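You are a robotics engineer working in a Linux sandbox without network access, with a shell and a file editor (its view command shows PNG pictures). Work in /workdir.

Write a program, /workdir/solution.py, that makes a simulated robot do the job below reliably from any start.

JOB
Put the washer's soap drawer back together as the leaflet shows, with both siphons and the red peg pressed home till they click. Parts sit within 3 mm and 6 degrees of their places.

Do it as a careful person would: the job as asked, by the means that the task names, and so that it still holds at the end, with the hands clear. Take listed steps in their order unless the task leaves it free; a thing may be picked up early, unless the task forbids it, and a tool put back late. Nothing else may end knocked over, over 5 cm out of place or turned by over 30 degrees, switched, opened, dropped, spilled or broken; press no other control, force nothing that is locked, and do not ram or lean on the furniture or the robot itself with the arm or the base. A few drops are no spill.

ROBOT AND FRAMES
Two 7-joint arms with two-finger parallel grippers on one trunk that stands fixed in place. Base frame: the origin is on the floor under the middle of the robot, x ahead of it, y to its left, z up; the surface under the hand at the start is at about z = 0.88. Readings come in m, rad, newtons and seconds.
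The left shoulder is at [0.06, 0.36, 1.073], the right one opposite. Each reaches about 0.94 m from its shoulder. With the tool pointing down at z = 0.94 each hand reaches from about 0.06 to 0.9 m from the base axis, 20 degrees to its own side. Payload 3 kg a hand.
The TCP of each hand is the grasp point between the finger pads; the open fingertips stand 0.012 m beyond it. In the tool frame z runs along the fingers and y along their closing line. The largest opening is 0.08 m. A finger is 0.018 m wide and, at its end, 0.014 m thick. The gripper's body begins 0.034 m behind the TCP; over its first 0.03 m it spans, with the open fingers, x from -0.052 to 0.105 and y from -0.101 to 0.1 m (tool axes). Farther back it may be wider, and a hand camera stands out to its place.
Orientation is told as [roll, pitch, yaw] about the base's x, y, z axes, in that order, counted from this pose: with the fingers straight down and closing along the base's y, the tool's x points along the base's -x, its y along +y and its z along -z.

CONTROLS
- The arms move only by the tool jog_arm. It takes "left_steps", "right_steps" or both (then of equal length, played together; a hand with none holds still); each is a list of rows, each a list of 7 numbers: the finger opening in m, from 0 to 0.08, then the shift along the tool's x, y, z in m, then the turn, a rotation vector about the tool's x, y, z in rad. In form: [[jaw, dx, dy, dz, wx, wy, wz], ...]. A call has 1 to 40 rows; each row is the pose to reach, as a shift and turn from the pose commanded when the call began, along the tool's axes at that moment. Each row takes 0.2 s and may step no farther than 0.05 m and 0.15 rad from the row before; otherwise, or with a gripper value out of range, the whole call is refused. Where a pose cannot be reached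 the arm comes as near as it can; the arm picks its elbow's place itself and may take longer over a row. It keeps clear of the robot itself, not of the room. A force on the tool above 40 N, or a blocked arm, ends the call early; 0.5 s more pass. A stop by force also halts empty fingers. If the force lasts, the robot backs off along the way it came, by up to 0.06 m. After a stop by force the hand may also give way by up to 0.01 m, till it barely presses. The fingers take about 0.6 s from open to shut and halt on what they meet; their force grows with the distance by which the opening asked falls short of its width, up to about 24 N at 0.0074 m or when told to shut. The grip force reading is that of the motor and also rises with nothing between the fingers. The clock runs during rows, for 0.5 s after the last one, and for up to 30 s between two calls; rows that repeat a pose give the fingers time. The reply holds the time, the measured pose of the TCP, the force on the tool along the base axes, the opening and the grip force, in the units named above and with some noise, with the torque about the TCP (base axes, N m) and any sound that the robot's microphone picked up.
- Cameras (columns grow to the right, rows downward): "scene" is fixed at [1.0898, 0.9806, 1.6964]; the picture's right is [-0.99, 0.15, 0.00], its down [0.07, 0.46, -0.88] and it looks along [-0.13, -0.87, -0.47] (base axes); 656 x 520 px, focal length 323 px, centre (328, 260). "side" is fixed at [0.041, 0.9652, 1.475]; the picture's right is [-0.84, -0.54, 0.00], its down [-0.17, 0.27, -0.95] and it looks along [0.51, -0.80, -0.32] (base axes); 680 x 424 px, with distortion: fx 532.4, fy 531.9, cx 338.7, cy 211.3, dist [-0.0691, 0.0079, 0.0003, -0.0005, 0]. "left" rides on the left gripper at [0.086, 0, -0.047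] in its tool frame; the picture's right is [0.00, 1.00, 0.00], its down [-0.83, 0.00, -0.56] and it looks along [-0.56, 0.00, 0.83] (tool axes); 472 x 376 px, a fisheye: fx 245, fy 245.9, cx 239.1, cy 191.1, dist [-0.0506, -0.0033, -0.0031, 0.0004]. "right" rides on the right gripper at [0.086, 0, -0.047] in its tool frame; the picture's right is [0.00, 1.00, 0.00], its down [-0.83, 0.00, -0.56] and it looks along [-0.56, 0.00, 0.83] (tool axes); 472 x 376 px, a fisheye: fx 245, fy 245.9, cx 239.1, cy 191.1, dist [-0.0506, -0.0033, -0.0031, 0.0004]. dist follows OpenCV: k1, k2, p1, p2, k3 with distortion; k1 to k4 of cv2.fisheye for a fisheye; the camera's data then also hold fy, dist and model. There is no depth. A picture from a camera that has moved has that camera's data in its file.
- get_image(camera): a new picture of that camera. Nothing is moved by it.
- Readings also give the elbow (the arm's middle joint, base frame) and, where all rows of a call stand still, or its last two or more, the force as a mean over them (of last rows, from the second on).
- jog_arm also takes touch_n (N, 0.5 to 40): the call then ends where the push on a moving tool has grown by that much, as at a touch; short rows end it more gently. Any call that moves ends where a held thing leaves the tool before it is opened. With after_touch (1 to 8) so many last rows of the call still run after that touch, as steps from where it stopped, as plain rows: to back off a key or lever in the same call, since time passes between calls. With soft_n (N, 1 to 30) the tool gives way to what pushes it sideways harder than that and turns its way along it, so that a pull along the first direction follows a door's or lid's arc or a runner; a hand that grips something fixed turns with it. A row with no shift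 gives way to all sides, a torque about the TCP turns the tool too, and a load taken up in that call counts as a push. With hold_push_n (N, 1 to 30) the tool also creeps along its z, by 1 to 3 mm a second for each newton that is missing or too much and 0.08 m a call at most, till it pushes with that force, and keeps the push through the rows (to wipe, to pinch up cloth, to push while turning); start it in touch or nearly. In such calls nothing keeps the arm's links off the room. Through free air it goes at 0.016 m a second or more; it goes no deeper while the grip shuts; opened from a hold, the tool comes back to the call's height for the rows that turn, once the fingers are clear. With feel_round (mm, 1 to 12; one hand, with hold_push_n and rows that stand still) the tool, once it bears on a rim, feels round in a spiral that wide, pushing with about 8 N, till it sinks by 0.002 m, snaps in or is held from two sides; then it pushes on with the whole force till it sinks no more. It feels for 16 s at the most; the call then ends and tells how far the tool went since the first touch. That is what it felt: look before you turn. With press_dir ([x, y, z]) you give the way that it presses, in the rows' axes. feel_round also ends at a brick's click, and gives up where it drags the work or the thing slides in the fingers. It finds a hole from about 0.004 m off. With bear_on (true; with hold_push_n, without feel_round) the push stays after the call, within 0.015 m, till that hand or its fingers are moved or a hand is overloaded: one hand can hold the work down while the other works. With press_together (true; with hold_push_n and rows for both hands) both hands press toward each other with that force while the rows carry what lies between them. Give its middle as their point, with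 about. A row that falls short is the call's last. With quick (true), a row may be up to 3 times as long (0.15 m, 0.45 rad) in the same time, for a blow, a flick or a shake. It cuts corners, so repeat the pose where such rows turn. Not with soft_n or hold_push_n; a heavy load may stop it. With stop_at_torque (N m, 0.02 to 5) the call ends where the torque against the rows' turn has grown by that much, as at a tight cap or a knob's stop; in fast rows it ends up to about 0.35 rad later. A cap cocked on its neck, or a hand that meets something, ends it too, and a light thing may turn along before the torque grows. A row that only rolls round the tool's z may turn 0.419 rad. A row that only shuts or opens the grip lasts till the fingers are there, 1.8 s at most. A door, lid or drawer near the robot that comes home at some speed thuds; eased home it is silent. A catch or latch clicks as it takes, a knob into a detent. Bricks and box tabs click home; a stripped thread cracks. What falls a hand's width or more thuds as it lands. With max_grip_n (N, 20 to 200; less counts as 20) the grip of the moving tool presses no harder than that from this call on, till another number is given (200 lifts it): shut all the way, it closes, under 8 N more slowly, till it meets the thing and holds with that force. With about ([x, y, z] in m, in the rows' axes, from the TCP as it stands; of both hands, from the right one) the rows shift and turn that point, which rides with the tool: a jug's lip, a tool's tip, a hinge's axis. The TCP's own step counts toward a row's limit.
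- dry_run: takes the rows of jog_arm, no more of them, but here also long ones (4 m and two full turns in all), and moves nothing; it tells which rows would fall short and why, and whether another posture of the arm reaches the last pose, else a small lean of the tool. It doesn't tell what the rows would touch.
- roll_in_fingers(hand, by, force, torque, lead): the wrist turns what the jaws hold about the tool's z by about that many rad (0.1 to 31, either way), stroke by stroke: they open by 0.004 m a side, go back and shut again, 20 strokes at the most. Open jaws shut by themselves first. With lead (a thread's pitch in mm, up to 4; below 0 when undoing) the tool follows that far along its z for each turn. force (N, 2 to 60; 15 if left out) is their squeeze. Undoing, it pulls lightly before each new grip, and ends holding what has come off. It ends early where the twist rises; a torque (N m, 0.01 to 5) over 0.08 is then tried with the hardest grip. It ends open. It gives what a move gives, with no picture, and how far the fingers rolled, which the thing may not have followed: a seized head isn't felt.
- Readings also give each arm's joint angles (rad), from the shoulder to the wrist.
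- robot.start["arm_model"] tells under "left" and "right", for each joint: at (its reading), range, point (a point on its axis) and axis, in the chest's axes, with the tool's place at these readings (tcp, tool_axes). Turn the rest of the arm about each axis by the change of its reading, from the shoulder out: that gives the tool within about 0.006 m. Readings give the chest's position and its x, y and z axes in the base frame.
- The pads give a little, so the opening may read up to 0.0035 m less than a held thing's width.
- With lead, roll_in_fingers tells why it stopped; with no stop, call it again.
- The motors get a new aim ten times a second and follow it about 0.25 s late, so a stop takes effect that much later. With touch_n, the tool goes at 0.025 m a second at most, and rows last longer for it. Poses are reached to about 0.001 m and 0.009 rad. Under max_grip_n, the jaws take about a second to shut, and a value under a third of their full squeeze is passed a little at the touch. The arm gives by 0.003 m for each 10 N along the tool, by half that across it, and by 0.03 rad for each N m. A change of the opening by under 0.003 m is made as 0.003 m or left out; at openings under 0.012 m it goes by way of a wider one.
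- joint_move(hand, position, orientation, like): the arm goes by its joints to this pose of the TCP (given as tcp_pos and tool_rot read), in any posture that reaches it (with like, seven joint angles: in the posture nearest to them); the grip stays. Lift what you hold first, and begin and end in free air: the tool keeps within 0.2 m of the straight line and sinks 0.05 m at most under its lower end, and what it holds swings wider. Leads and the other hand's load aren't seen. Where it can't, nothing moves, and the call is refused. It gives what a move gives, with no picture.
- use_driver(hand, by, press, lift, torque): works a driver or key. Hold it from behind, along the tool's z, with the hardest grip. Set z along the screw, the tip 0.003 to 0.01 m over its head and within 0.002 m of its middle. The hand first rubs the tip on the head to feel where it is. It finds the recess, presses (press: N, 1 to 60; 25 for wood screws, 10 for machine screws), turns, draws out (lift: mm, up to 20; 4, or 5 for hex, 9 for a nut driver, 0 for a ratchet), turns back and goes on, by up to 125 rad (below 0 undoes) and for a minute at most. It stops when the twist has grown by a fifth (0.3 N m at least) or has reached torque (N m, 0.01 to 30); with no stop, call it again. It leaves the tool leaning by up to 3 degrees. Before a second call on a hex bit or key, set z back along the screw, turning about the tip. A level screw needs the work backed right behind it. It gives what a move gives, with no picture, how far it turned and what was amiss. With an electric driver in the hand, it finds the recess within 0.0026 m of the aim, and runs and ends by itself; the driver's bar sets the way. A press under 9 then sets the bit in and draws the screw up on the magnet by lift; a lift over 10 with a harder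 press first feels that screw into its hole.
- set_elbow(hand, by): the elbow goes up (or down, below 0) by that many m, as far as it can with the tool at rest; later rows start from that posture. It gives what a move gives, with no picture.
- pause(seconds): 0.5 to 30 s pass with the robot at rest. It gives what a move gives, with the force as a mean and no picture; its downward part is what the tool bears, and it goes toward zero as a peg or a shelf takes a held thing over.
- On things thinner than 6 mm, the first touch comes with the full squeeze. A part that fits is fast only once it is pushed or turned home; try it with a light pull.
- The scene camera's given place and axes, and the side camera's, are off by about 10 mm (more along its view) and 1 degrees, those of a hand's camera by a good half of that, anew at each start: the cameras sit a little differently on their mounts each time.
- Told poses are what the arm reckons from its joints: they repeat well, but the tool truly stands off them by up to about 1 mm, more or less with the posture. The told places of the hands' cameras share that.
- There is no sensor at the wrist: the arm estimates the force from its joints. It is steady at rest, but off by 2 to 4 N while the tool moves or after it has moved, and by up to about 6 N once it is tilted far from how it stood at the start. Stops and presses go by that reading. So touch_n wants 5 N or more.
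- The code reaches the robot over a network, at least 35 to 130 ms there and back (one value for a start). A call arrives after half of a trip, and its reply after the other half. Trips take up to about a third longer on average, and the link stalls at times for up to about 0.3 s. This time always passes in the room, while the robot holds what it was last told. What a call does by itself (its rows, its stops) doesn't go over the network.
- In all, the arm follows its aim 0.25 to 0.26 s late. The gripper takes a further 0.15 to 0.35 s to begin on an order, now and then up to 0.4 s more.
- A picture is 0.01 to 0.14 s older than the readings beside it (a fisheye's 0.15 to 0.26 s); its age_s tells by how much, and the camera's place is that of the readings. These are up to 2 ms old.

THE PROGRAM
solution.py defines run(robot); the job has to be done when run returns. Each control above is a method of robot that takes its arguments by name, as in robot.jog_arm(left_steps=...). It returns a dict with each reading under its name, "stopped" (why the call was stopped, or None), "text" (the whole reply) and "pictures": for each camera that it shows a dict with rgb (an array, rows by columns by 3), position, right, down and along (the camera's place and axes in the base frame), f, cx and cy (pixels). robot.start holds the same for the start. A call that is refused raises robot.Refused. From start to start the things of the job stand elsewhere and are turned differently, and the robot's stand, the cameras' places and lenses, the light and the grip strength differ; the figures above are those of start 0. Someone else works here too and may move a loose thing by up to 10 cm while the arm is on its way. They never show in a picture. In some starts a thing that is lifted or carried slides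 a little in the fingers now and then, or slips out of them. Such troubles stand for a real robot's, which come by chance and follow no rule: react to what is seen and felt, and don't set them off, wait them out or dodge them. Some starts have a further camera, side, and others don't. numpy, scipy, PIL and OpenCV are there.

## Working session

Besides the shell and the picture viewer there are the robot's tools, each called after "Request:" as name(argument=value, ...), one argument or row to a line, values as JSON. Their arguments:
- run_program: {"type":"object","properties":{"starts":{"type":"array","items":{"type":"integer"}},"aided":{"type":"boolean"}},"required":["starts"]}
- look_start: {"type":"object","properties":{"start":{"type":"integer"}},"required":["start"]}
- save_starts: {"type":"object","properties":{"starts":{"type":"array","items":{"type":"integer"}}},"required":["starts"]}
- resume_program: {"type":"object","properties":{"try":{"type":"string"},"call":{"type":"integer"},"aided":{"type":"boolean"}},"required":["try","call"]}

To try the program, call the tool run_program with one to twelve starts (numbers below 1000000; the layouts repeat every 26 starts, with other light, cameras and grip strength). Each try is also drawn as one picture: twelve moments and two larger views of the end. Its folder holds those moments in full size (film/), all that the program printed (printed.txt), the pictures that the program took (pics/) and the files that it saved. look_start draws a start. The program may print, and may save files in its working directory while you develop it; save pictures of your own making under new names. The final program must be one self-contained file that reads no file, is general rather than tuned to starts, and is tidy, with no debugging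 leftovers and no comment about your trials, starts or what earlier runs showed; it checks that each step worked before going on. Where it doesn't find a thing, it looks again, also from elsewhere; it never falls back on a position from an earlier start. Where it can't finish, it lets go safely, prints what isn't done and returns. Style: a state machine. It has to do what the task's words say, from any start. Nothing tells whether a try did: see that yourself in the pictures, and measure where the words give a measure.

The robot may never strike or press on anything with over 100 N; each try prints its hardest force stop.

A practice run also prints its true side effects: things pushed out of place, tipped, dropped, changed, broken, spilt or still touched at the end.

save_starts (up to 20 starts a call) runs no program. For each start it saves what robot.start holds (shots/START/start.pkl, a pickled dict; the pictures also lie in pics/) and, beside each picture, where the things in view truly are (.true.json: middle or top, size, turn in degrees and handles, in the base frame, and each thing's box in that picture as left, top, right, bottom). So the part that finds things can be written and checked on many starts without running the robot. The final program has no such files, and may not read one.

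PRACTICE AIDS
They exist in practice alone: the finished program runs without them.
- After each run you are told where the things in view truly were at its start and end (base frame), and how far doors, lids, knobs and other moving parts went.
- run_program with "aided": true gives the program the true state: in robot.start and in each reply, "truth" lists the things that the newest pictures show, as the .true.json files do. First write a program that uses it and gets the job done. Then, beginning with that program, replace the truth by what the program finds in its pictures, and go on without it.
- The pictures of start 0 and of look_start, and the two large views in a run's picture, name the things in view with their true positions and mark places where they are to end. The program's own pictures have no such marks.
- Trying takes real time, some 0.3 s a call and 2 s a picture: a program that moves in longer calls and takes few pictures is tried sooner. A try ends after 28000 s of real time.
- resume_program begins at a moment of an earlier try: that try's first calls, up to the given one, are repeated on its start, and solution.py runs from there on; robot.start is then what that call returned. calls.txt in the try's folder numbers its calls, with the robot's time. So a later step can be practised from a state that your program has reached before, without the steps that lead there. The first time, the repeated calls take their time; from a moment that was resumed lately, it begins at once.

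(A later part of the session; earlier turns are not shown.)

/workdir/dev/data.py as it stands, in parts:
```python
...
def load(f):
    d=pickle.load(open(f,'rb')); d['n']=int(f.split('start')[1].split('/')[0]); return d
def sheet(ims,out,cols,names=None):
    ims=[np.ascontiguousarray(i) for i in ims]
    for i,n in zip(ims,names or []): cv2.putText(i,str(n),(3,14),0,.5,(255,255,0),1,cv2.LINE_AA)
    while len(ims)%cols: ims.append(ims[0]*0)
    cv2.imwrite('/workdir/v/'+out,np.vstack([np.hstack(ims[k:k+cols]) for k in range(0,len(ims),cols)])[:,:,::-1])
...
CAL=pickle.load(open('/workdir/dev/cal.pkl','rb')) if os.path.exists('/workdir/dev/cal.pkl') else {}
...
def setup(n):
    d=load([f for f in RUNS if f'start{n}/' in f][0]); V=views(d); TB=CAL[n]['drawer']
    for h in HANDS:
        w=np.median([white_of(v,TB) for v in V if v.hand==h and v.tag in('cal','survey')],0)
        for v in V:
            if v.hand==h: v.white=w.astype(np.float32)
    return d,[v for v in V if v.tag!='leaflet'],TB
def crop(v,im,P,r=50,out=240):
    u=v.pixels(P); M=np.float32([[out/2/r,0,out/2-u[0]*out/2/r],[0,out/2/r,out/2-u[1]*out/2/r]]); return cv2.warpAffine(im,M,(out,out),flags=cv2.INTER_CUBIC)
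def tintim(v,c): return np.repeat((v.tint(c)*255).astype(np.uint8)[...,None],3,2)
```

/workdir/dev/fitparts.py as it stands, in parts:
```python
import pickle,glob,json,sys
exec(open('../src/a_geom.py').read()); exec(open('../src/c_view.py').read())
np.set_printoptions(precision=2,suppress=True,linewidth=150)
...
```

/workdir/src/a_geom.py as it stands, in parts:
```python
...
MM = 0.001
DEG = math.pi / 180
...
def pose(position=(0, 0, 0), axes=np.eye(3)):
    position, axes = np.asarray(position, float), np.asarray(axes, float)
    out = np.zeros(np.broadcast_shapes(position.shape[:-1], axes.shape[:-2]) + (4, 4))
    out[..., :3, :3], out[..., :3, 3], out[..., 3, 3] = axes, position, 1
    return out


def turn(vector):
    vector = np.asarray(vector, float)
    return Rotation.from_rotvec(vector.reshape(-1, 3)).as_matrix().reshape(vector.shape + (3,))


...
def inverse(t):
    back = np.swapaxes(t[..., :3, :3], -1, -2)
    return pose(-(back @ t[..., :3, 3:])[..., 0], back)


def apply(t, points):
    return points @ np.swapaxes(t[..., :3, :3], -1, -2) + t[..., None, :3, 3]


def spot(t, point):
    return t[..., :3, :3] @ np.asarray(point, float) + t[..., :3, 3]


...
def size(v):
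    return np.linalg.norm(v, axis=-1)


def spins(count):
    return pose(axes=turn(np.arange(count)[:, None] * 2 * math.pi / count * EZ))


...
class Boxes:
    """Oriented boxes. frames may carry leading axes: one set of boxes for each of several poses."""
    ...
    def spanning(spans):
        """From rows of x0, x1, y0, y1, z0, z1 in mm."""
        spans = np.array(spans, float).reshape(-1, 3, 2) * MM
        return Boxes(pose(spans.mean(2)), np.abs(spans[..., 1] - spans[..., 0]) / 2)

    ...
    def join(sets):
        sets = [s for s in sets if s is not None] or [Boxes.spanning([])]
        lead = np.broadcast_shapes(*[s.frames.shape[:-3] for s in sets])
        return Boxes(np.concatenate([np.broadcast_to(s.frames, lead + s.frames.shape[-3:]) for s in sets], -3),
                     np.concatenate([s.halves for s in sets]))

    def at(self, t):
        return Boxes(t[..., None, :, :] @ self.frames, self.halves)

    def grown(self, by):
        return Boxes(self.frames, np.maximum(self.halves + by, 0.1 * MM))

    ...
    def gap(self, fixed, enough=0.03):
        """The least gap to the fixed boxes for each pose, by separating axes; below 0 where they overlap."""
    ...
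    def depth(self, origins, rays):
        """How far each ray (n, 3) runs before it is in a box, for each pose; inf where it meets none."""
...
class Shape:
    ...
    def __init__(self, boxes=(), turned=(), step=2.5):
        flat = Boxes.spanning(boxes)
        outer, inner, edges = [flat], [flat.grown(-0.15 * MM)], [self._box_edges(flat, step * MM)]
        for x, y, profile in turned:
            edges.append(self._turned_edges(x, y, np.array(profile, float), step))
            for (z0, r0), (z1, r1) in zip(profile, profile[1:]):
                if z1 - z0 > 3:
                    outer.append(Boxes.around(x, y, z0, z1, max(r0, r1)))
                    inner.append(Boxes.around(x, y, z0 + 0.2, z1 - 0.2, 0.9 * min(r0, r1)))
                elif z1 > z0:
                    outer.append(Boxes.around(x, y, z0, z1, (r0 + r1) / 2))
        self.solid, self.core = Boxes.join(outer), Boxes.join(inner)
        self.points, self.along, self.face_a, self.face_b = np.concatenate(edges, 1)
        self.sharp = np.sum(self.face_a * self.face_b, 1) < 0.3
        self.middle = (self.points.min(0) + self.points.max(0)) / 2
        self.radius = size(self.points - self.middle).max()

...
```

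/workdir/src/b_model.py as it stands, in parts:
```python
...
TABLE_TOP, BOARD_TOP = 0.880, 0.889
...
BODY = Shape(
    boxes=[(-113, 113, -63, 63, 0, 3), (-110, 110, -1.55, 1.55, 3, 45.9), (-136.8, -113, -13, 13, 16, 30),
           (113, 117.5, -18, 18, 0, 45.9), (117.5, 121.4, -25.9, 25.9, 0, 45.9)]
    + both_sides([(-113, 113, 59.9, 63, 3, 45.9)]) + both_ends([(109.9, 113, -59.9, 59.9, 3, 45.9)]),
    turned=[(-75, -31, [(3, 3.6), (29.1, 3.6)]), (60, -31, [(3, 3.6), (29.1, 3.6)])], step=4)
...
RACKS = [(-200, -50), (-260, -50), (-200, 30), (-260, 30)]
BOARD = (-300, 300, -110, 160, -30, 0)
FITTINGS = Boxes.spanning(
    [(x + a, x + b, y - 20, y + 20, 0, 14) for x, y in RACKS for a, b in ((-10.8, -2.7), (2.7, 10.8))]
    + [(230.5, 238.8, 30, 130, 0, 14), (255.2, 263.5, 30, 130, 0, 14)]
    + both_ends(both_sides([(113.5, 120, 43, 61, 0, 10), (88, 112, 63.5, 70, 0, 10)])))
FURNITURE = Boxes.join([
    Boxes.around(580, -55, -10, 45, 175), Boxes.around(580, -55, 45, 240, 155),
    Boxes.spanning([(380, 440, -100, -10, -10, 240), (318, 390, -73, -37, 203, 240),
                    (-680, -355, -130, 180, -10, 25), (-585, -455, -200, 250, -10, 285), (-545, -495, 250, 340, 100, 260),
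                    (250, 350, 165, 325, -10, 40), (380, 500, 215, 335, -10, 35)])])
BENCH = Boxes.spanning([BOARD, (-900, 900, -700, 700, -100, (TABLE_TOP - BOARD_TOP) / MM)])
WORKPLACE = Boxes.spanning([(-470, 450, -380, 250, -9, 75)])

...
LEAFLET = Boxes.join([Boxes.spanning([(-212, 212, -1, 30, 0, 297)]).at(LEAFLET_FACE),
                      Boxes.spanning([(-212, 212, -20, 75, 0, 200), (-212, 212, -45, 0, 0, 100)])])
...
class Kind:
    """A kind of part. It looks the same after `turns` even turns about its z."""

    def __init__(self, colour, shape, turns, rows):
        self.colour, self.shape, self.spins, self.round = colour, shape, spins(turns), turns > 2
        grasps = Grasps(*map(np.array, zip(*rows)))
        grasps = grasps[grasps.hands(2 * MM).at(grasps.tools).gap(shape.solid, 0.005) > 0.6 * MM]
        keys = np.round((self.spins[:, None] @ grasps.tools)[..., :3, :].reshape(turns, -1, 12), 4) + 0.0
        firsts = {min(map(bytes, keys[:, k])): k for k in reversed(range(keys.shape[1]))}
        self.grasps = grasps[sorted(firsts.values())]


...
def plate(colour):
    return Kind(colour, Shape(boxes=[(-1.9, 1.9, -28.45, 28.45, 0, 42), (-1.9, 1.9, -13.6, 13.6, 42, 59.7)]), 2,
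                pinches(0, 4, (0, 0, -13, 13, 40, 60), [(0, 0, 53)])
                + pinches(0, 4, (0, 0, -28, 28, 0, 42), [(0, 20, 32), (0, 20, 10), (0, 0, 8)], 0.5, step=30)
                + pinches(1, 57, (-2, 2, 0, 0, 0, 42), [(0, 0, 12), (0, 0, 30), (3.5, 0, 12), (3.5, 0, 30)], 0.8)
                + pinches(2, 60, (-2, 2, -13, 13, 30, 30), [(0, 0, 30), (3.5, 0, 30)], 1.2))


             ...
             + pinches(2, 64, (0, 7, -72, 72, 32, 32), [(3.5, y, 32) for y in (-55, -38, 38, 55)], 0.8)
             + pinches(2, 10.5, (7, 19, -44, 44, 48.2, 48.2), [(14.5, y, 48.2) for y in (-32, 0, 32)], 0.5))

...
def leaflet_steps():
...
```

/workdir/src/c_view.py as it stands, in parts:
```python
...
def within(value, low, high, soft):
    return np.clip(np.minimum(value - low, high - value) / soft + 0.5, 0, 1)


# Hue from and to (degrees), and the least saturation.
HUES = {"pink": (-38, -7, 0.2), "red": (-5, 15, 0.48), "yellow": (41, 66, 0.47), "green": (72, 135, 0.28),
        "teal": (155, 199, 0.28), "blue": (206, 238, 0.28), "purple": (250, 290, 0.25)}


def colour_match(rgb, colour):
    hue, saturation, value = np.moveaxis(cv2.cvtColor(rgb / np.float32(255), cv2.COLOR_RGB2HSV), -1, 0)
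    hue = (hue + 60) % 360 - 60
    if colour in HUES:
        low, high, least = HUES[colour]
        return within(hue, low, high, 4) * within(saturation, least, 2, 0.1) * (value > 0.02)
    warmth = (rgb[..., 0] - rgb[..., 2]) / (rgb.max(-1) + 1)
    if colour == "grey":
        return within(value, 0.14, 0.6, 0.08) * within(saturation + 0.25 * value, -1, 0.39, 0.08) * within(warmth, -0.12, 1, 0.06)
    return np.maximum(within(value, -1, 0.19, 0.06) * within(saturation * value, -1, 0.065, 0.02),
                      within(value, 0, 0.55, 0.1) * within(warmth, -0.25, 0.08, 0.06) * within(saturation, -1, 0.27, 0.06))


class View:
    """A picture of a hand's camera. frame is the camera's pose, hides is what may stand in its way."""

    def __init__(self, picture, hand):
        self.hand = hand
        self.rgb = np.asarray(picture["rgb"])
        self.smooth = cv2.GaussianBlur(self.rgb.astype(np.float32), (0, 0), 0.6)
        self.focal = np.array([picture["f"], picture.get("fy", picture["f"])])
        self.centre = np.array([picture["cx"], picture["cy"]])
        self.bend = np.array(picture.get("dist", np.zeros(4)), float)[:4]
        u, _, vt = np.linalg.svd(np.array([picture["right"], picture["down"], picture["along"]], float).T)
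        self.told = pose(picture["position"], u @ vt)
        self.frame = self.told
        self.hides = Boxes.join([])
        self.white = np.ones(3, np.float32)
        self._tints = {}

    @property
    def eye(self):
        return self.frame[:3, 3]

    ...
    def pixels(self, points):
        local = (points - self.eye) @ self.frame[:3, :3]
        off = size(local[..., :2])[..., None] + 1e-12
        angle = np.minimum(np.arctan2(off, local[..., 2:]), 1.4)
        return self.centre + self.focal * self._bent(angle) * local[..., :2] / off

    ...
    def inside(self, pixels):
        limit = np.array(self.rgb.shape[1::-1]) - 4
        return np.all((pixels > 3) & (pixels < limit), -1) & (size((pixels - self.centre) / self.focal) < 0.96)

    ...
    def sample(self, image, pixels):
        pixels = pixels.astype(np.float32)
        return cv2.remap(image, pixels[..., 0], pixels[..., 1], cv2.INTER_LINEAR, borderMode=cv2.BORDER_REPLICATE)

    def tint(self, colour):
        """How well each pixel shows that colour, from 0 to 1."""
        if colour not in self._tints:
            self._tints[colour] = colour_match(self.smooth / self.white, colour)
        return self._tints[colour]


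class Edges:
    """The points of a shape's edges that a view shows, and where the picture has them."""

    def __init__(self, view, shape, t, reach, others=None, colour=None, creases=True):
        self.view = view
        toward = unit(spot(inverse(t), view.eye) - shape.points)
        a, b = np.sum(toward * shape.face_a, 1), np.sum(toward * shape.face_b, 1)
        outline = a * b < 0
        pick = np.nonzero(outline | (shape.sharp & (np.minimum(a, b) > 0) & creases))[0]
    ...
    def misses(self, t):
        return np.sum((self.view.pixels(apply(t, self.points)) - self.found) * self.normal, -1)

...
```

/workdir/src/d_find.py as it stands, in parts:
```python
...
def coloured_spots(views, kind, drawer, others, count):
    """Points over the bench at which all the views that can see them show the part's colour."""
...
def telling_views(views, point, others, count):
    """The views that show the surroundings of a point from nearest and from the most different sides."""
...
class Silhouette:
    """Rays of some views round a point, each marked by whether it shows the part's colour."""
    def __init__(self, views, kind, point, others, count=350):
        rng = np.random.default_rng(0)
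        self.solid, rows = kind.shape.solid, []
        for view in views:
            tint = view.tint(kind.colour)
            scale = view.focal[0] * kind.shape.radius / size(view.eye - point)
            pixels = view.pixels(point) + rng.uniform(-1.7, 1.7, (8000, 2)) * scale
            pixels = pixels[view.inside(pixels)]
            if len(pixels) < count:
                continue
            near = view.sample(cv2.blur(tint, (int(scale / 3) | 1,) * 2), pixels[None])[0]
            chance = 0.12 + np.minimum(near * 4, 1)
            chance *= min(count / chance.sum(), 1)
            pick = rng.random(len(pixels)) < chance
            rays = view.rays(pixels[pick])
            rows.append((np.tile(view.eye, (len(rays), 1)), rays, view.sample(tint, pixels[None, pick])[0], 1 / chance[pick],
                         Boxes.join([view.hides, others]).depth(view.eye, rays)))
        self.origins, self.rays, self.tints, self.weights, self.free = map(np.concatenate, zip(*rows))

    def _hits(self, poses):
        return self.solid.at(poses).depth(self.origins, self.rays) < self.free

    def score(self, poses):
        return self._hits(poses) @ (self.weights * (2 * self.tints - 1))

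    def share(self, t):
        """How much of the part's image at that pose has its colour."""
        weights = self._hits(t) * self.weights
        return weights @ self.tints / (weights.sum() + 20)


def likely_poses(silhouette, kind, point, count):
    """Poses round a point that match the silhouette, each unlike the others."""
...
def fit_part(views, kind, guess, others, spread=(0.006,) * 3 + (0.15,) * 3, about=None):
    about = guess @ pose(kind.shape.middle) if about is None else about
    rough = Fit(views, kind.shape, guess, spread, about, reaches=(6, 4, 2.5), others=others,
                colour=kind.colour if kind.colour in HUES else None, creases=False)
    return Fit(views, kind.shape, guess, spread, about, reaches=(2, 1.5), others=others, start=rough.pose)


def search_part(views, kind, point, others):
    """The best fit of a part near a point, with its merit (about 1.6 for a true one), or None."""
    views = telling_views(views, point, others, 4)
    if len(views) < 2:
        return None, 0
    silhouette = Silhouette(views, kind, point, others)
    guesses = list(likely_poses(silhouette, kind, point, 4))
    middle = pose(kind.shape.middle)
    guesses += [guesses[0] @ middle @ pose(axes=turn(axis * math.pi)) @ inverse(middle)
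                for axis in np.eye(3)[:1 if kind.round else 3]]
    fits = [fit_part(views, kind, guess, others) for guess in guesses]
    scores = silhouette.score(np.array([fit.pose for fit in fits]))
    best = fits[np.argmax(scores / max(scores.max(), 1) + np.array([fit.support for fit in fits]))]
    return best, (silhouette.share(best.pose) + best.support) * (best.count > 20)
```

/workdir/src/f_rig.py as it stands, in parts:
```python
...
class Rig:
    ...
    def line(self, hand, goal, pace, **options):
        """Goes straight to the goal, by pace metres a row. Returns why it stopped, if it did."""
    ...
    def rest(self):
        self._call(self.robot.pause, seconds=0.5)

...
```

View /workdir/v/a.png

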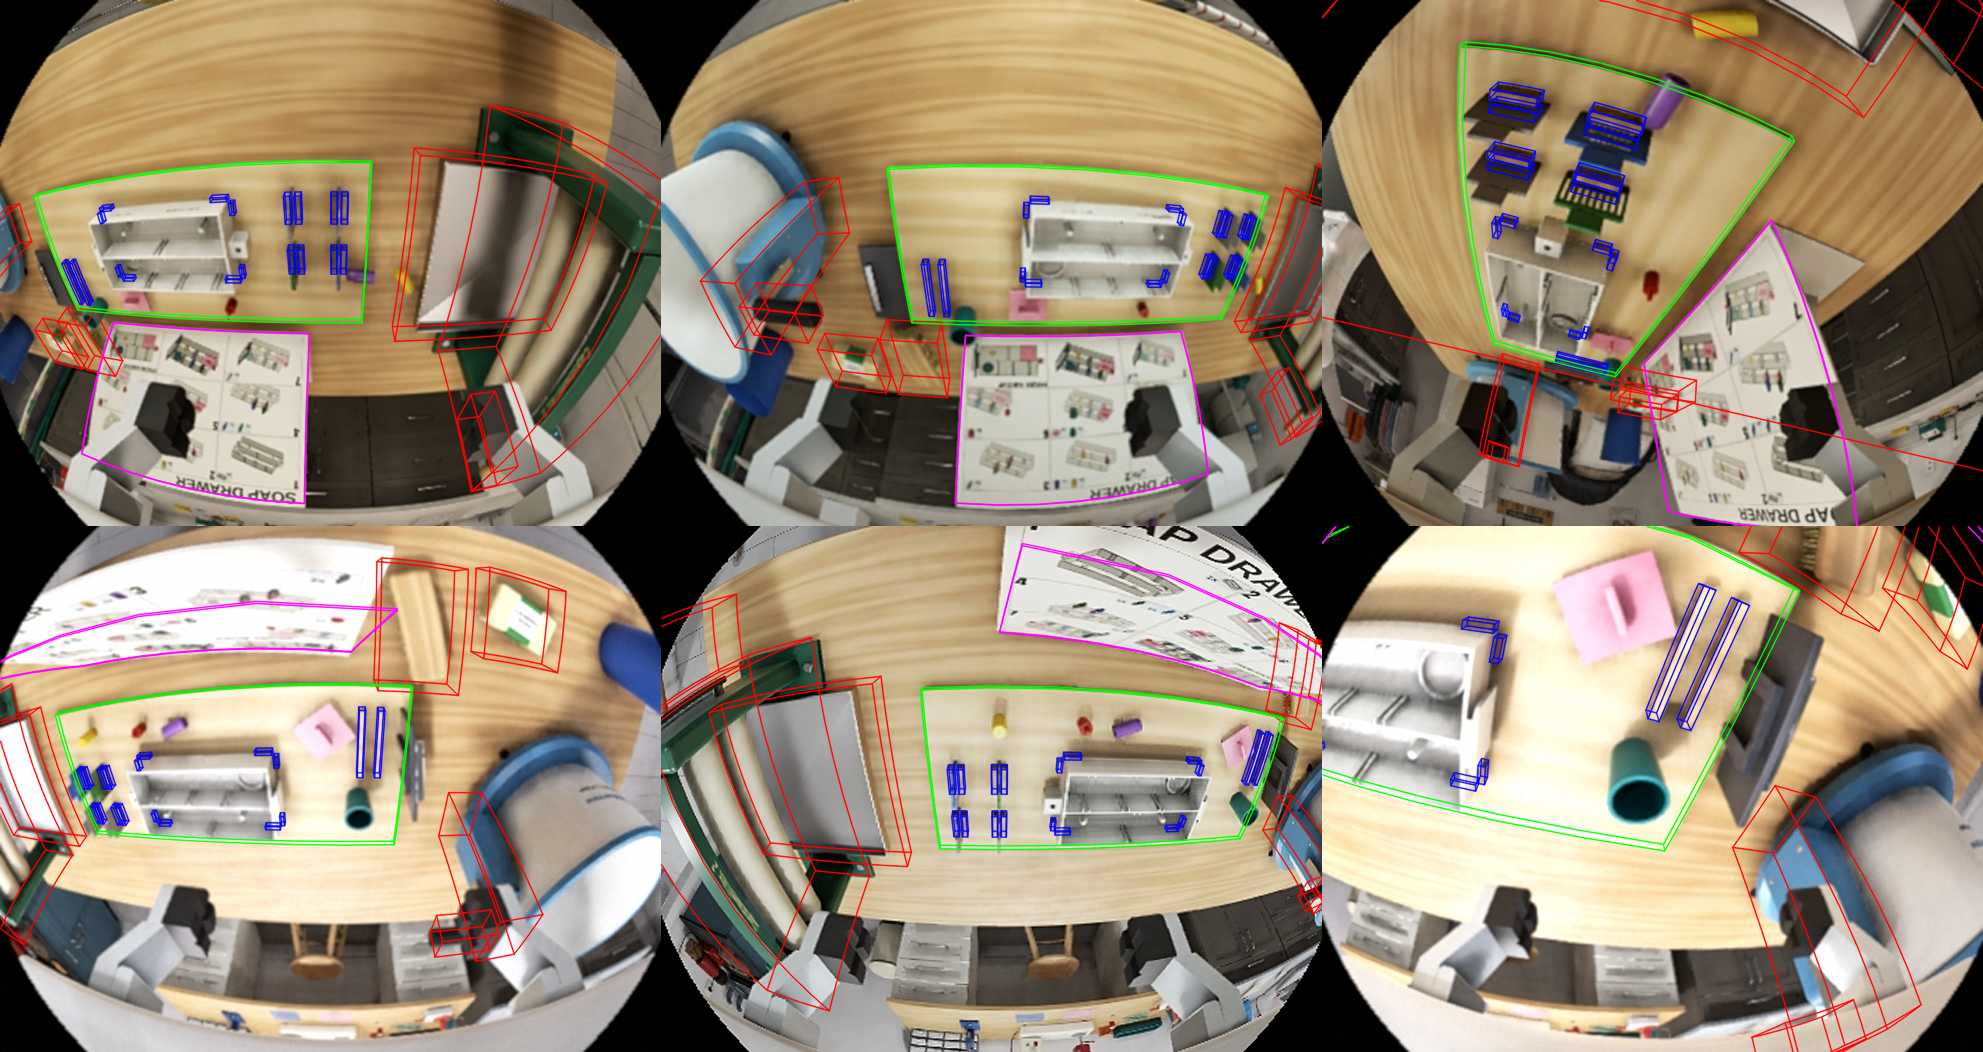

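```bash
cd /workdir/dev; cat > s1.py <<'E'
exec(open('data.py').read())
ims=[]
def rect(v,TB,x0,x1,y0,y1,z,plane='xy',sc=1.0):
    X,Y=np.meshgrid(np.arange(x0,x1,1/sc),np.arange(y1,y0,-1/sc)); P=np.stack([X,Y,X*0+z] if plane=='xy' else [X,X*0+z,Y],-1)*MM
    im=v.sample(v.rgb,v.pixels(apply(TB,P))).copy()
    for x in range(x0//50*50+50,x1,50): cv2.line(im,(int((x-x0)*sc),0),(int((x-x0)*sc),999),(255,0,0),1); cv2.putText(im,str(x),(int((x-x0)*sc)-15,25),0,.35,(255,255,0),1)
    for y in range(y0//50*50+50,y1,50): cv2.line(im,(0,int((y1-y)*sc)),(999,int((y1-y)*sc)),(255,0,0),1); cv2.putText(im,str(y),(2,int((y1-y)*sc)),0,.35,(255,255,0),1)
    return im
d,V,TB=setup(4); ims+=[rect(V[0],TB,-620,-300,-260,300,z) for z in(-9,12)]
d,V,TB=setup(21); ims+=[rect(V[1],TB,-620,-300,-260,300,12)]
d,V,TB=setup(4); ims+=[rect(V[1],TB,280,600,-260,300,z) for z in(10,221)]
d,V,TB=setup(25); ims+=[rect(V[1],TB,280,600,-260,300,z) for z in(221,)]
sheet(ims,'a.png',6)
E
python s1.py
```

```text
(no output)
```

View /workdir/v/a.png

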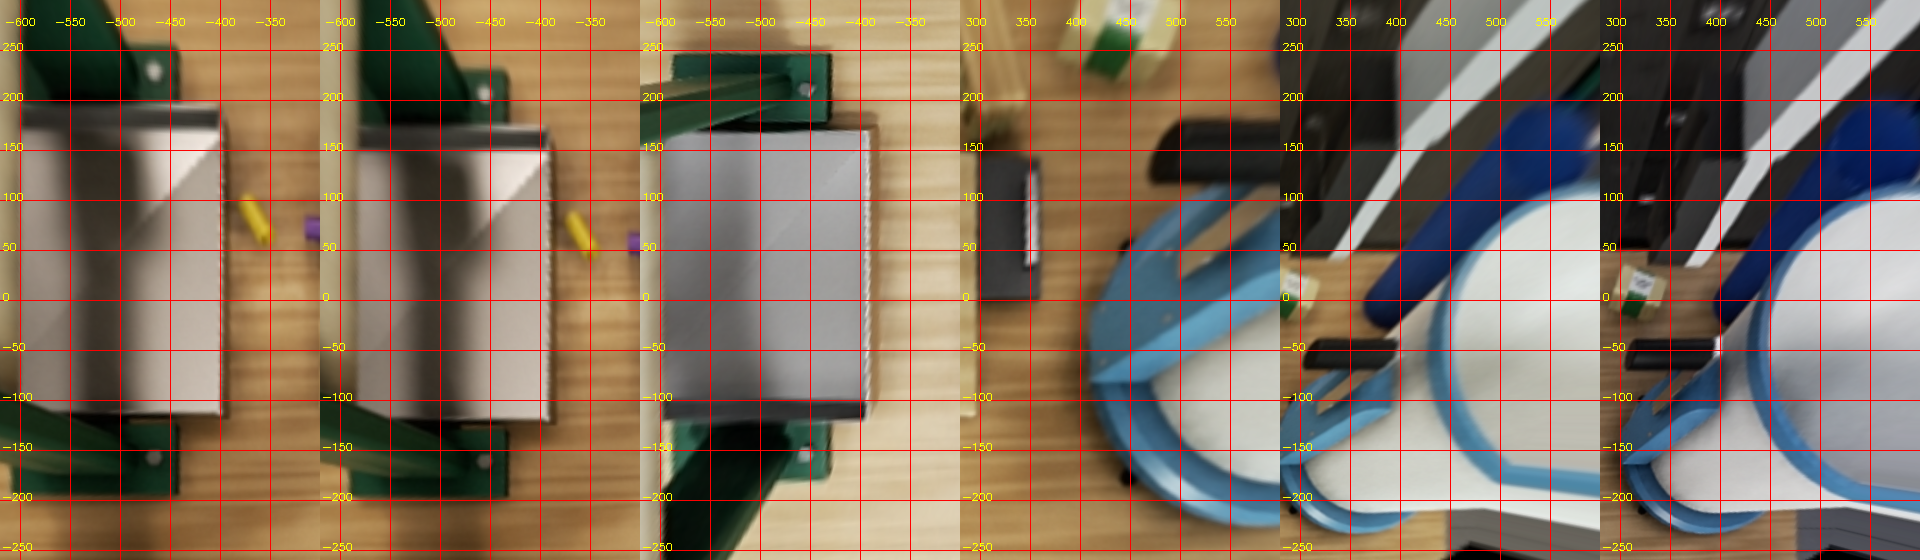

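```bash
cd /workdir; python - <<'E'
s=open('src/b_model.py').read()
s=s.replace("""[(380, 440, -100, -10, -10, 240), (318, 390, -73, -37, 203, 240),
                    (-680, -355, -130, 180, -10, 25), (-585, -455, -200, 250, -10, 285), (-545, -495, 250, 340, 100, 260),
""","""[(395, 440, -100, -10, -10, 240), (298, 400, -72, -38, 204, 238), (-680, -388, -123, 175, -10, 18),
                    (-600, -427, -200, 250, -10, 15), (-585, -455, -200, 250, -10, 285), (-545, -495, 250, 340, 100, 260),
""")
open('src/b_model.py','w').write(s)
s=open('src/a_geom.py').read()
s=s.replace("""        self.middle = (self.points.min(0) + self.points.max(0)) / 2
""","""        self.middle = np.average(self.solid.frames[:, :3, 3], 0, self.solid.halves.prod(1))
""")
open('src/a_geom.py','w').write(s)
s=open('src/c_view.py').read()
a=s.index('# Hue from and to'); b=s.index('class View:')
s=s[:a]+'''# Hue from and to (degrees), and the least saturation.
HUES = {"pink": (-55, -6, 0.2), "red": (-5, 15, 0.48), "yellow": (41, 66, 0.5), "green": (72, 135, 0.28),
        "teal": (155, 199, 0.28), "blue": (206, 238, 0.28), "purple": (250, 290, 0.25)}


def colour_match(rgb, colour, on_drawer):
    """How well each pixel shows the colour, from 0 to 1. In front of the drawer, grey has to be darker to count."""
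    hue, saturation, value = np.moveaxis(cv2.cvtColor(rgb / np.float32(255), cv2.COLOR_RGB2HSV), -1, 0)
    if colour in HUES:
        low, high, least = HUES[colour]
        least = least * np.clip((1.15 - value) / 0.4, 0.5, 1)
        return within((hue + 60) % 360 - 60, low, high, 4) * within(saturation, least, 2, 0.1) * (value > 0.02)
    warmth = (rgb[..., 0] - rgb[..., 2]) / (rgb.max(-1) + 1)
    plain = within(saturation + 0.3 * value, -1, 0.41, 0.08)
    if colour == "grey":
        return plain * within(value, 0.13, np.where(on_drawer, 0.3, 0.72), 0.06) * within(warmth, -0.15, 1, 0.06)
    dark = within(value, -1, np.where(on_drawer, 0.22, 0.32), 0.06) * within(saturation * value, -1, 0.08, 0.02)
    return np.maximum(dark, plain * within(value, 0, 0.6, 0.1) * within(warmth, -0.25, 0.1, 0.06) * ~on_drawer)


'''+s[b:]
s=s.replace('''        self.white = np.ones(3, np.float32)
        self._tints = {}
''','''        self._white, self._on_drawer, self._on_wood, self._tints = None, None, None, {}
''')
a=s.index('    def tint(self'); b=s.index('class Edges')
s=s[:a]+'''    def set_backdrop(self, white, drawer, foreign):
        """Notes the camera's colour cast, and which pixels show the drawer and which the bare bench."""
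        rows, columns = self.rgb.shape[:2]
        pixels = np.mgrid[1.5:rows:4, 1.5:columns:4][::-1].transpose(1, 2, 0)
        rays = self.rays(pixels).reshape(-1, 3)
        on_drawer = np.isfinite(BODY.solid.grown(2 * MM).at(drawer).depth(self.eye, rays))
        on_wood = (np.isfinite(TABLE.at(drawer).depth(self.eye, rays)) & self.inside(pixels).ravel()
                   & np.isinf(Boxes.join([self.hides, foreign]).depth(self.eye, rays)))
        self._on_drawer, self._on_wood = [cv2.resize(np.uint8(mask).reshape(pixels.shape[:2]), (columns, rows)) > 0
                                          for mask in (on_drawer, on_wood)]
        self._white, self._tints = np.float32(white), {}

    def tint(self, colour):
        """How well each pixel shows that colour. Grey and black away from the wood tell nothing: 0.5."""
        if colour not in self._tints:
            match = colour_match(self.smooth / self._white, colour, self._on_drawer)
            self._tints[colour] = np.float32(match if colour in HUES else np.where(self._on_wood, match, np.minimum(match, 0.5)))
        return self._tints[colour]


'''+s[b:]
open('src/c_view.py','w').write(s)
s=open('src/b_model.py').read()
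s=s.replace('''BENCH = Boxes.spanning([BOARD, (-900, 900, -700, 700, -100, (TABLE_TOP - BOARD_TOP) / MM)])
''','''TABLE = Boxes.spanning([(-700, 700, -450, 330, -100, -9)])
BENCH = Boxes.join([TABLE, Boxes.spanning([BOARD, (-900, 900, -700, 700, -100, -9.5)])])
''')
open('src/b_model.py','w').write(s)
s=open('src/d_find.py').read()
a=s.index('def search_part')
s=s[:a]+'''def unrest(kind, poses, others):
    """How far a part at these poses is from resting on something without being sunk in it, from 0 to 1."""
    sunk = -kind.shape.core.at(poses).gap(others)
    afloat = kind.shape.solid.at(poses).gap(others)
    return np.clip((np.maximum(sunk, afloat) - 2 * MM) / (8 * MM), 0, 1)


def search_part(views, kind, point, others):
    """The best fit of a resting part near a point, with its merit (about 1.6 for a true one), or None."""
    views = telling_views(views, point, others, 4)
    if len(views) < 2:
        return None, 0
    silhouette = Silhouette(views, kind, point, others)
    guesses = list(likely_poses(silhouette, kind, point, 4))
    middle = pose(kind.shape.middle)
    guesses += [guesses[0] @ middle @ pose(axes=turn(axis * math.pi)) @ inverse(middle)
                for axis in np.eye(3)[:1 if kind.round else 3]]
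    fits = [fit_part(views, kind, guess, others) for guess in guesses]
    poses = np.array([fit.pose for fit in fits])
    scores = silhouette.score(poses)
    marks = np.array([fit.support * (fit.count > 20) for fit in fits]) - 0.6 * unrest(kind, poses, others)
    k = np.argmax(scores / max(scores.max(), 1) + marks)
    return fits[k], silhouette.share(poses[k]) + marks[k]
'''
open('src/d_find.py','w').write(s)
s=open('dev/data.py').read()
s=s.replace("if v.hand==h: v.white=w.astype(np.float32)","if v.hand==h: v.set_backdrop(w,TB,Boxes.join([FURNITURE.at(TB),LEAFLET.at(L)]))").replace("TB=CAL[n]['drawer']\n","TB=CAL[n]['drawer']; L=pickle.load(open(f'/workdir/dev/found{n}.pkl','rb'))['L']\n")
open('dev/data.py','w').write(s)
E
cd dev; cat > t_parts.py <<'E'
exec(open('data.py').read())
NAMES={'first divider':'divider','second divider':'divider'}
P=leaflet_steps()
for n in map(int,sys.argv[1:]):
    d,V,TB=setup(n); t0=time.time(); L=pickle.load(open(f'found{n}.pkl','rb'))['L']; o=[]
    fixed=Boxes.join([Boxes.join([BODY.solid,FITTINGS,FURNITURE,BENCH]).at(TB),LEAFLET.at(L)]); found={}
    for p in sorted(P,key=lambda p:(p.kind.colour=='grey',p.kind.colour=='black')):
        others=Boxes.join([fixed]+[q.shape.solid.at(T) for q,T in found.items()]); best=(None,0); k=0; rest=[]
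        for pt in coloured_spots(V,p.kind,TB,others,3):
            r=search_part(V,p.kind,pt,others); k+=1; rest.append(r[1])
            if r[1]>best[1]: best=r
            if best[1]>1.3: break
        if best[0] is None: o.append(p.name[-6:]+' NONE'); continue
        F=best[0]; found[p]=F.pose; c=spot(F.pose,(p.shape.points.min(0)+p.shape.points.max(0))/2)
        t=min((t for t in d['truth'] if t['name']==NAMES.get(p.name,p.name)),key=lambda t:size(c-t['centre']))
        e=size(c-t['centre'])*1e3; tilt=math.acos(F.pose[2,2])/DEG
        o.append(f"{p.kind.colour[:3]} {'/'.join('%.2f'%x for x in rest)} {e:.1f}"+(f" TILT {tilt:.0f}/{t['tilt']}" if abs(tilt-t['tilt'])>4 else ''))
    print(d['n'],*o,f't{time.time()-t0:.0f}',flush=True); pickle.dump(dict(L=L,poses={p.name:T for p,T in found.items()}),open(f"found{d['n']}.pkl",'wb'))
E
cat > par.sh <<'E'
export OMP_NUM_THREADS=1 OPENBLAS_NUM_THREADS=1; (python $1 1 10 15 16 19 21 22 > o1.txt 2>&1 & python $1 25 3 4 5 8 9 > o2.txt 2>&1; wait); cat o1.txt o2.txt | cut -c1-300
E
bash par.sh t_parts.py
```

```text
1 pur 1.43 0.8 yel 1.57 1.3 gre 1.35 1.7 blu 0.91/1.64 1.4 tea 1.48 1.9 pin 1.61 1.3 red 1.43 2.3 bla 1.51 1.1 gre 1.71 1.2 gre 1.22/1.56 1.3 t21
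10 pur 1.31 0.6 yel 1.85 0.7 gre 1.41 0.6 blu 1.12/1.59 0.5 tea 1.69 1.5 pin 1.77 1.1 red 1.45 1.7 TILT 176/180 bla 1.47 1.8 TILT 178/0 gre 1.56 0.9 gre 1.30/1.08/0.64 3.2 t21
15 pur 1.48 0.9 yel 1.67 0.9 gre 1.38 0.7 blu 1.61 1.0 tea 1.55 1.0 pin 1.75 0.3 red 1.50 2.2 bla 1.39 0.9 gre 1.46 1.1 gre 1.21/0.60/0.49 3.5 t22
16 pur 1.72 1.0 TILT 86/90 yel 1.77 0.5 gre 1.25/0.06/0.37 3.2 blu 1.42 3.3 tea 1.75 0.2 pin 1.71 1.1 red 1.49 0.9 bla 1.43 1.6 gre 1.23/1.18/0.46 6.0 TILT 89/0 gre 1.51 2.9 t22
19 pur 1.35 1.0 yel 1.61 1.1 gre 1.50 0.5 blu 1.52 0.4 tea 1.69 0.6 pin 1.64 1.2 red 1.42 1.2 bla 1.07/0.57/0.84 4.2 TILT 180/0 gre 1.35 0.6 gre 0.72/1.22/1.32 1.6 t23
21 pur 1.76 0.8 yel 1.89 1.4 gre 1.34 1.2 blu 0.97/1.49 1.4 tea 1.47 1.1 pin 1.43 0.8 red 1.53 1.3 bla 1.43 2.0 gre 0.89/0.79/1.09 4.5 gre 1.13/0.80/1.33 2.2 t21
22 pur 1.42 0.6 yel 1.82 0.6 gre 1.49 0.9 blu 1.59 0.8 tea 1.59 1.0 pin 1.79 1.4 red 1.55 0.9 bla 1.49 2.5 gre 1.63 0.9 gre 1.35 3.9 t19
25 pur 1.66 0.8 yel 1.65 1.4 TILT 61/116 gre 1.44 0.9 blu 1.66 0.9 tea 1.60 1.5 pin 1.69 1.1 red 1.46 1.8 bla 1.43 1.3 gre 1.68 0.9 gre 1.13/0.30/0.70 3.1 t21
3 pur 1.59 0.6 yel 1.85 1.0 gre 1.46 1.1 blu 1.60 1.1 tea 1.55 1.4 pin 1.75 1.8 red 1.48 1.1 bla 1.70 2.1 gre 1.63 1.8 gre 1.20/1.05/1.51 0.8 t22
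4 pur 1.35 2.1 yel 1.49 1.8 gre 1.30 0.8 blu 1.12/1.64 1.0 tea 1.54 1.2 pin 1.77 0.7 red 1.42 1.7 bla 1.52 1.7 gre 1.33 2.5 TILT 91/0 gre 1.24/0.83/1.38 2.9 t20
5 pur 1.46 0.8 yel 1.88 0.9 gre 1.61 1.1 blu 1.74 1.2 tea 1.58 1.1 pin 1.70 1.3 red 1.56 1.5 bla 1.50 1.3 gre 1.42 3.1 gre 1.63 1.2 t19
8 pur 1.70 0.4 yel 1.62 0.6 gre 1.21/0.05/0.33 1.8 TILT 90/0 blu 1.55 0.6 tea 1.55 0.8 pin 1.69 1.0 red 1.50 1.4 bla 1.31 2.0 gre 1.38 3.5 gre 1.37 1.7 t21
9 pur 1.61 0.8 yel 1.76 1.4 gre 1.45 0.9 blu 1.03/1.61 0.8 tea 1.53 1.2 pin 1.70 1.1 red 1.53 1.6 bla 1.65 1.4 gre 1.55 0.6 gre 1.64 0.4 t23
```

```bash
cd /workdir; python - <<'E'
s=open('src/d_find.py').read()
s=s.replace("self.solid, rows = kind.shape.solid, []","self.kind, rows = kind, []")
s=s.replace("""        return self.solid.at(poses).depth(self.origins, self.rays) < self.free
""","""        free = np.minimum(self.free, self.kind.shiny.at(poses).depth(self.origins, self.rays) - MM)
        return self.kind.shape.solid.at(poses).depth(self.origins, self.rays) < free
""")
a=s.index('    middle = pose(kind.shape.middle)\n    guesses +=');b=s.index('    fits = [fit_part(views, kind, guess, others) for guess in guesses]')
s=s[:a]+'''    middle = pose(kind.shape.middle)
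    turns = [(2, 0, 0)] if kind.round else [(1, 0, 0), (2, 0, 0), (3, 0, 0), (0, 2, 0), (0, 0, 2)]
    guesses += list(guesses[0] @ middle @ pose(axes=turn(np.array(turns) * math.pi / 2)) @ inverse(middle))
    guesses += [hint for hint in hints if size(spot(hint, kind.shape.middle) - point) < kind.shape.radius]
'''+s[b:]
s=s.replace("def search_part(views, kind, point, others):","def search_part(views, kind, point, others, hints):")
s=s.replace("    k = np.argmax(scores / max(scores.max(), 1) + marks)","    k = np.argmax(scores / max(scores.max(), 1) + marks + 0.08 * (poses[:, 2, 2] > 0.98))")
open('src/d_find.py','w').write(s)
s=open('src/b_model.py').read()
s=s.replace('''    """A kind of part. It looks the same after `turns` even turns about its z."""

    def __init__(self, colour, shape, turns, rows):
        self.colour, self.shape, self.spins, self.round = colour, shape, spins(turns), turns > 2
''','''    """A kind of part. It looks the same after `turns` even turns about its z; racks are where it can stand."""

    def __init__(self, colour, shape, turns, rows, racks=(), shiny=()):
        self.colour, self.shape, self.spins, self.round = colour, shape, spins(turns), turns > 2
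        self.racks, self.shiny = [pose((x * MM, y * MM, 0)) for x, y in racks], Boxes.spanning(shiny)
''')
s=s.replace("(3.5, 0, 30)], 1.2))","(3.5, 0, 30)], 1.2), racks=RACKS)")
s=s.replace("for y in (-32, 0, 32)], 0.5))","for y in (-32, 0, 32)], 0.5),\n             racks=[(247.5, 80)], shiny=[(7, 19, -44, 44, 43, 53.5)])")
open('src/b_model.py','w').write(s)
E
cd dev; sed -i 's/search_part(V,p.kind,pt,others)/search_part(V,p.kind,pt,others,[TB@r for r in p.kind.racks])/' t_parts.py; bash par.sh t_parts.py | sed 's/pur.*pin/../'
```

```text
1 .. 1.61 1.3 red 1.43 2.3 bla 1.38 1.3 TILT 179/0 gre 1.71 1.2 gre 1.18/1.61 1.2 t22
10 .. 1.77 1.1 red 1.45 1.7 TILT 176/180 bla 1.62 1.6 gre 1.57 0.8 gre 1.50 1.0 t21
15 .. 1.75 0.3 red 1.50 2.2 bla 1.41 1.0 gre 1.46 1.0 gre 1.21/0.56/0.49 3.5 t23
16 .. 1.71 1.1 red 1.49 0.9 bla 1.46 1.6 gre 1.24/1.18/0.85 5.9 TILT 89/0 gre 1.15/1.44 2.8 t23
19 .. 1.64 1.2 red 1.42 1.2 bla 1.43 1.7 gre 1.38 0.7 gre 0.91/1.55 0.7 t21
21 .. 1.43 0.8 red 1.53 1.3 bla 0.98/0.94/1.03 650.9 TILT 102/0 gre 1.22/1.23/0.95 513.2 TILT 161/0 gre 1.14/1.10/0.99 512.3 TILT 99/0 t26
22 .. 1.79 1.4 red 1.55 0.9 bla 1.27/0.41/0.79 2.8 gre 1.61 0.9 gre 1.38 2.5 t22
25 .. 1.69 1.1 red 1.46 1.8 bla 1.48 1.4 gre 1.63 0.9 gre 1.12/0.30/0.70 3.2 t22
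3 .. 1.75 1.8 red 1.48 1.1 bla 1.71 2.2 gre 1.63 1.8 gre 1.21/1.13/1.53 0.8 t23
4 .. 1.77 0.7 red 1.42 1.7 bla 1.71 1.4 gre 1.45 1.0 gre 0.70/1.35 2.5 t21
5 .. 1.70 1.3 red 1.56 1.5 bla 1.55 1.0 gre 1.43 3.2 gre 1.64 1.2 t20
8 .. 1.69 1.0 red 1.50 1.4 bla 1.39 2.1 gre 1.62 0.6 gre 1.55 0.7 t21
9 .. 1.70 1.1 red 1.53 1.6 bla 1.65 1.5 gre 1.53 0.6 gre 1.64 0.4 t24
```

```bash
cd /workdir/dev; cat > s1.py <<'E'
exec(open('data.py').read())
ims=[]; P={p.name:p for p in leaflet_steps()}
for n,name,tn,r,which in [(21,'drawer front','drawer front',90,0),(1,'drawer front','drawer front',90,0),(16,'first divider','divider',50,0),(16,'first divider','divider',50,1),(25,'first divider','divider',50,1)]:
    d,V,TB=setup(n); pt=np.array([t for t in d['truth'] if t['name']==tn][which]['centre']); p=P[name]; fd=pickle.load(open(f'found{n}.pkl','rb'))
    others=Boxes.join([Boxes.join([BODY.solid,FITTINGS,FURNITURE,BENCH]).at(TB),LEAFLET.at(fd['L'])]+[P[k].shape.solid.at(T) for k,T in fd['poses'].items() if P[k].kind.colour in HUES])
    F,m=search_part(V,p.kind,pt,others,[TB@r for r in p.kind.racks]); print(n,m,F.support,(inverse(TB)@F.pose)[:3,3]*1e3,F.pose[2,:3],[(spot(inverse(TB),s)*1e3).round() for s in coloured_spots(V,p.kind,TB,others,3)])
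    for k,e in enumerate(F.edges):
        v=e.view; im=crop(v,v.rgb,pt,r,240); c=v.pixels(pt); ok=(np.abs(e.misses(F.pose))<.9)&(e.weight>.3)
        for u,o in zip(v.pixels(apply(F.pose,e.points)),ok): cv2.circle(im,tuple(np.round((u-c)*120/r+120).astype(int)),1,(0,255,0) if o else (255,0,0),-1)
        ims+=[im,crop(v,tintim(v,p.kind.colour),pt,r,240)]
sheet(ims,'a.png',8)
E
python s1.py
```

```text
21 1.4771676955757866 0.6511134676564156 [297.34  61.35  -1.83] [ 0.05 -0.01  1.  ] [array([300.,  67.,  28.]), array([ 395., -330.,   31.]), array([-218., -341.,   22.])]
1 1.5533934052736482 0.7147239263803681 [185.83  90.18  -0.69] [-0.   -0.01  1.  ] [array([183.,  84.,  29.]), array([  84., -333.,   29.]), array([ -78., -348.,   17.])]
16 1.1446570563083405 0.5472972972972973 [-260.38  -49.41   -4.35] [0.01 0.01 1.  ] [array([202., -22.,  43.]), array([-200.,  -49.,   37.]), array([-258.,  -47.,   35.])]
16 1.1311531969001438 0.6465116279069767 [-200.75  -49.66   -6.35] [-0.02  0.01  1.  ] [array([202., -22.,  43.]), array([-200.,  -49.,   37.]), array([-258.,  -47.,   35.])]
25 1.6700035134463111 0.8574938574938575 [-200.27  -49.76   -0.17] [0.   0.01 1.  ] [array([-200.,  -48.,   35.]), array([252.,  50.,  43.]), array([-262.,  -48.,   32.])]
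```

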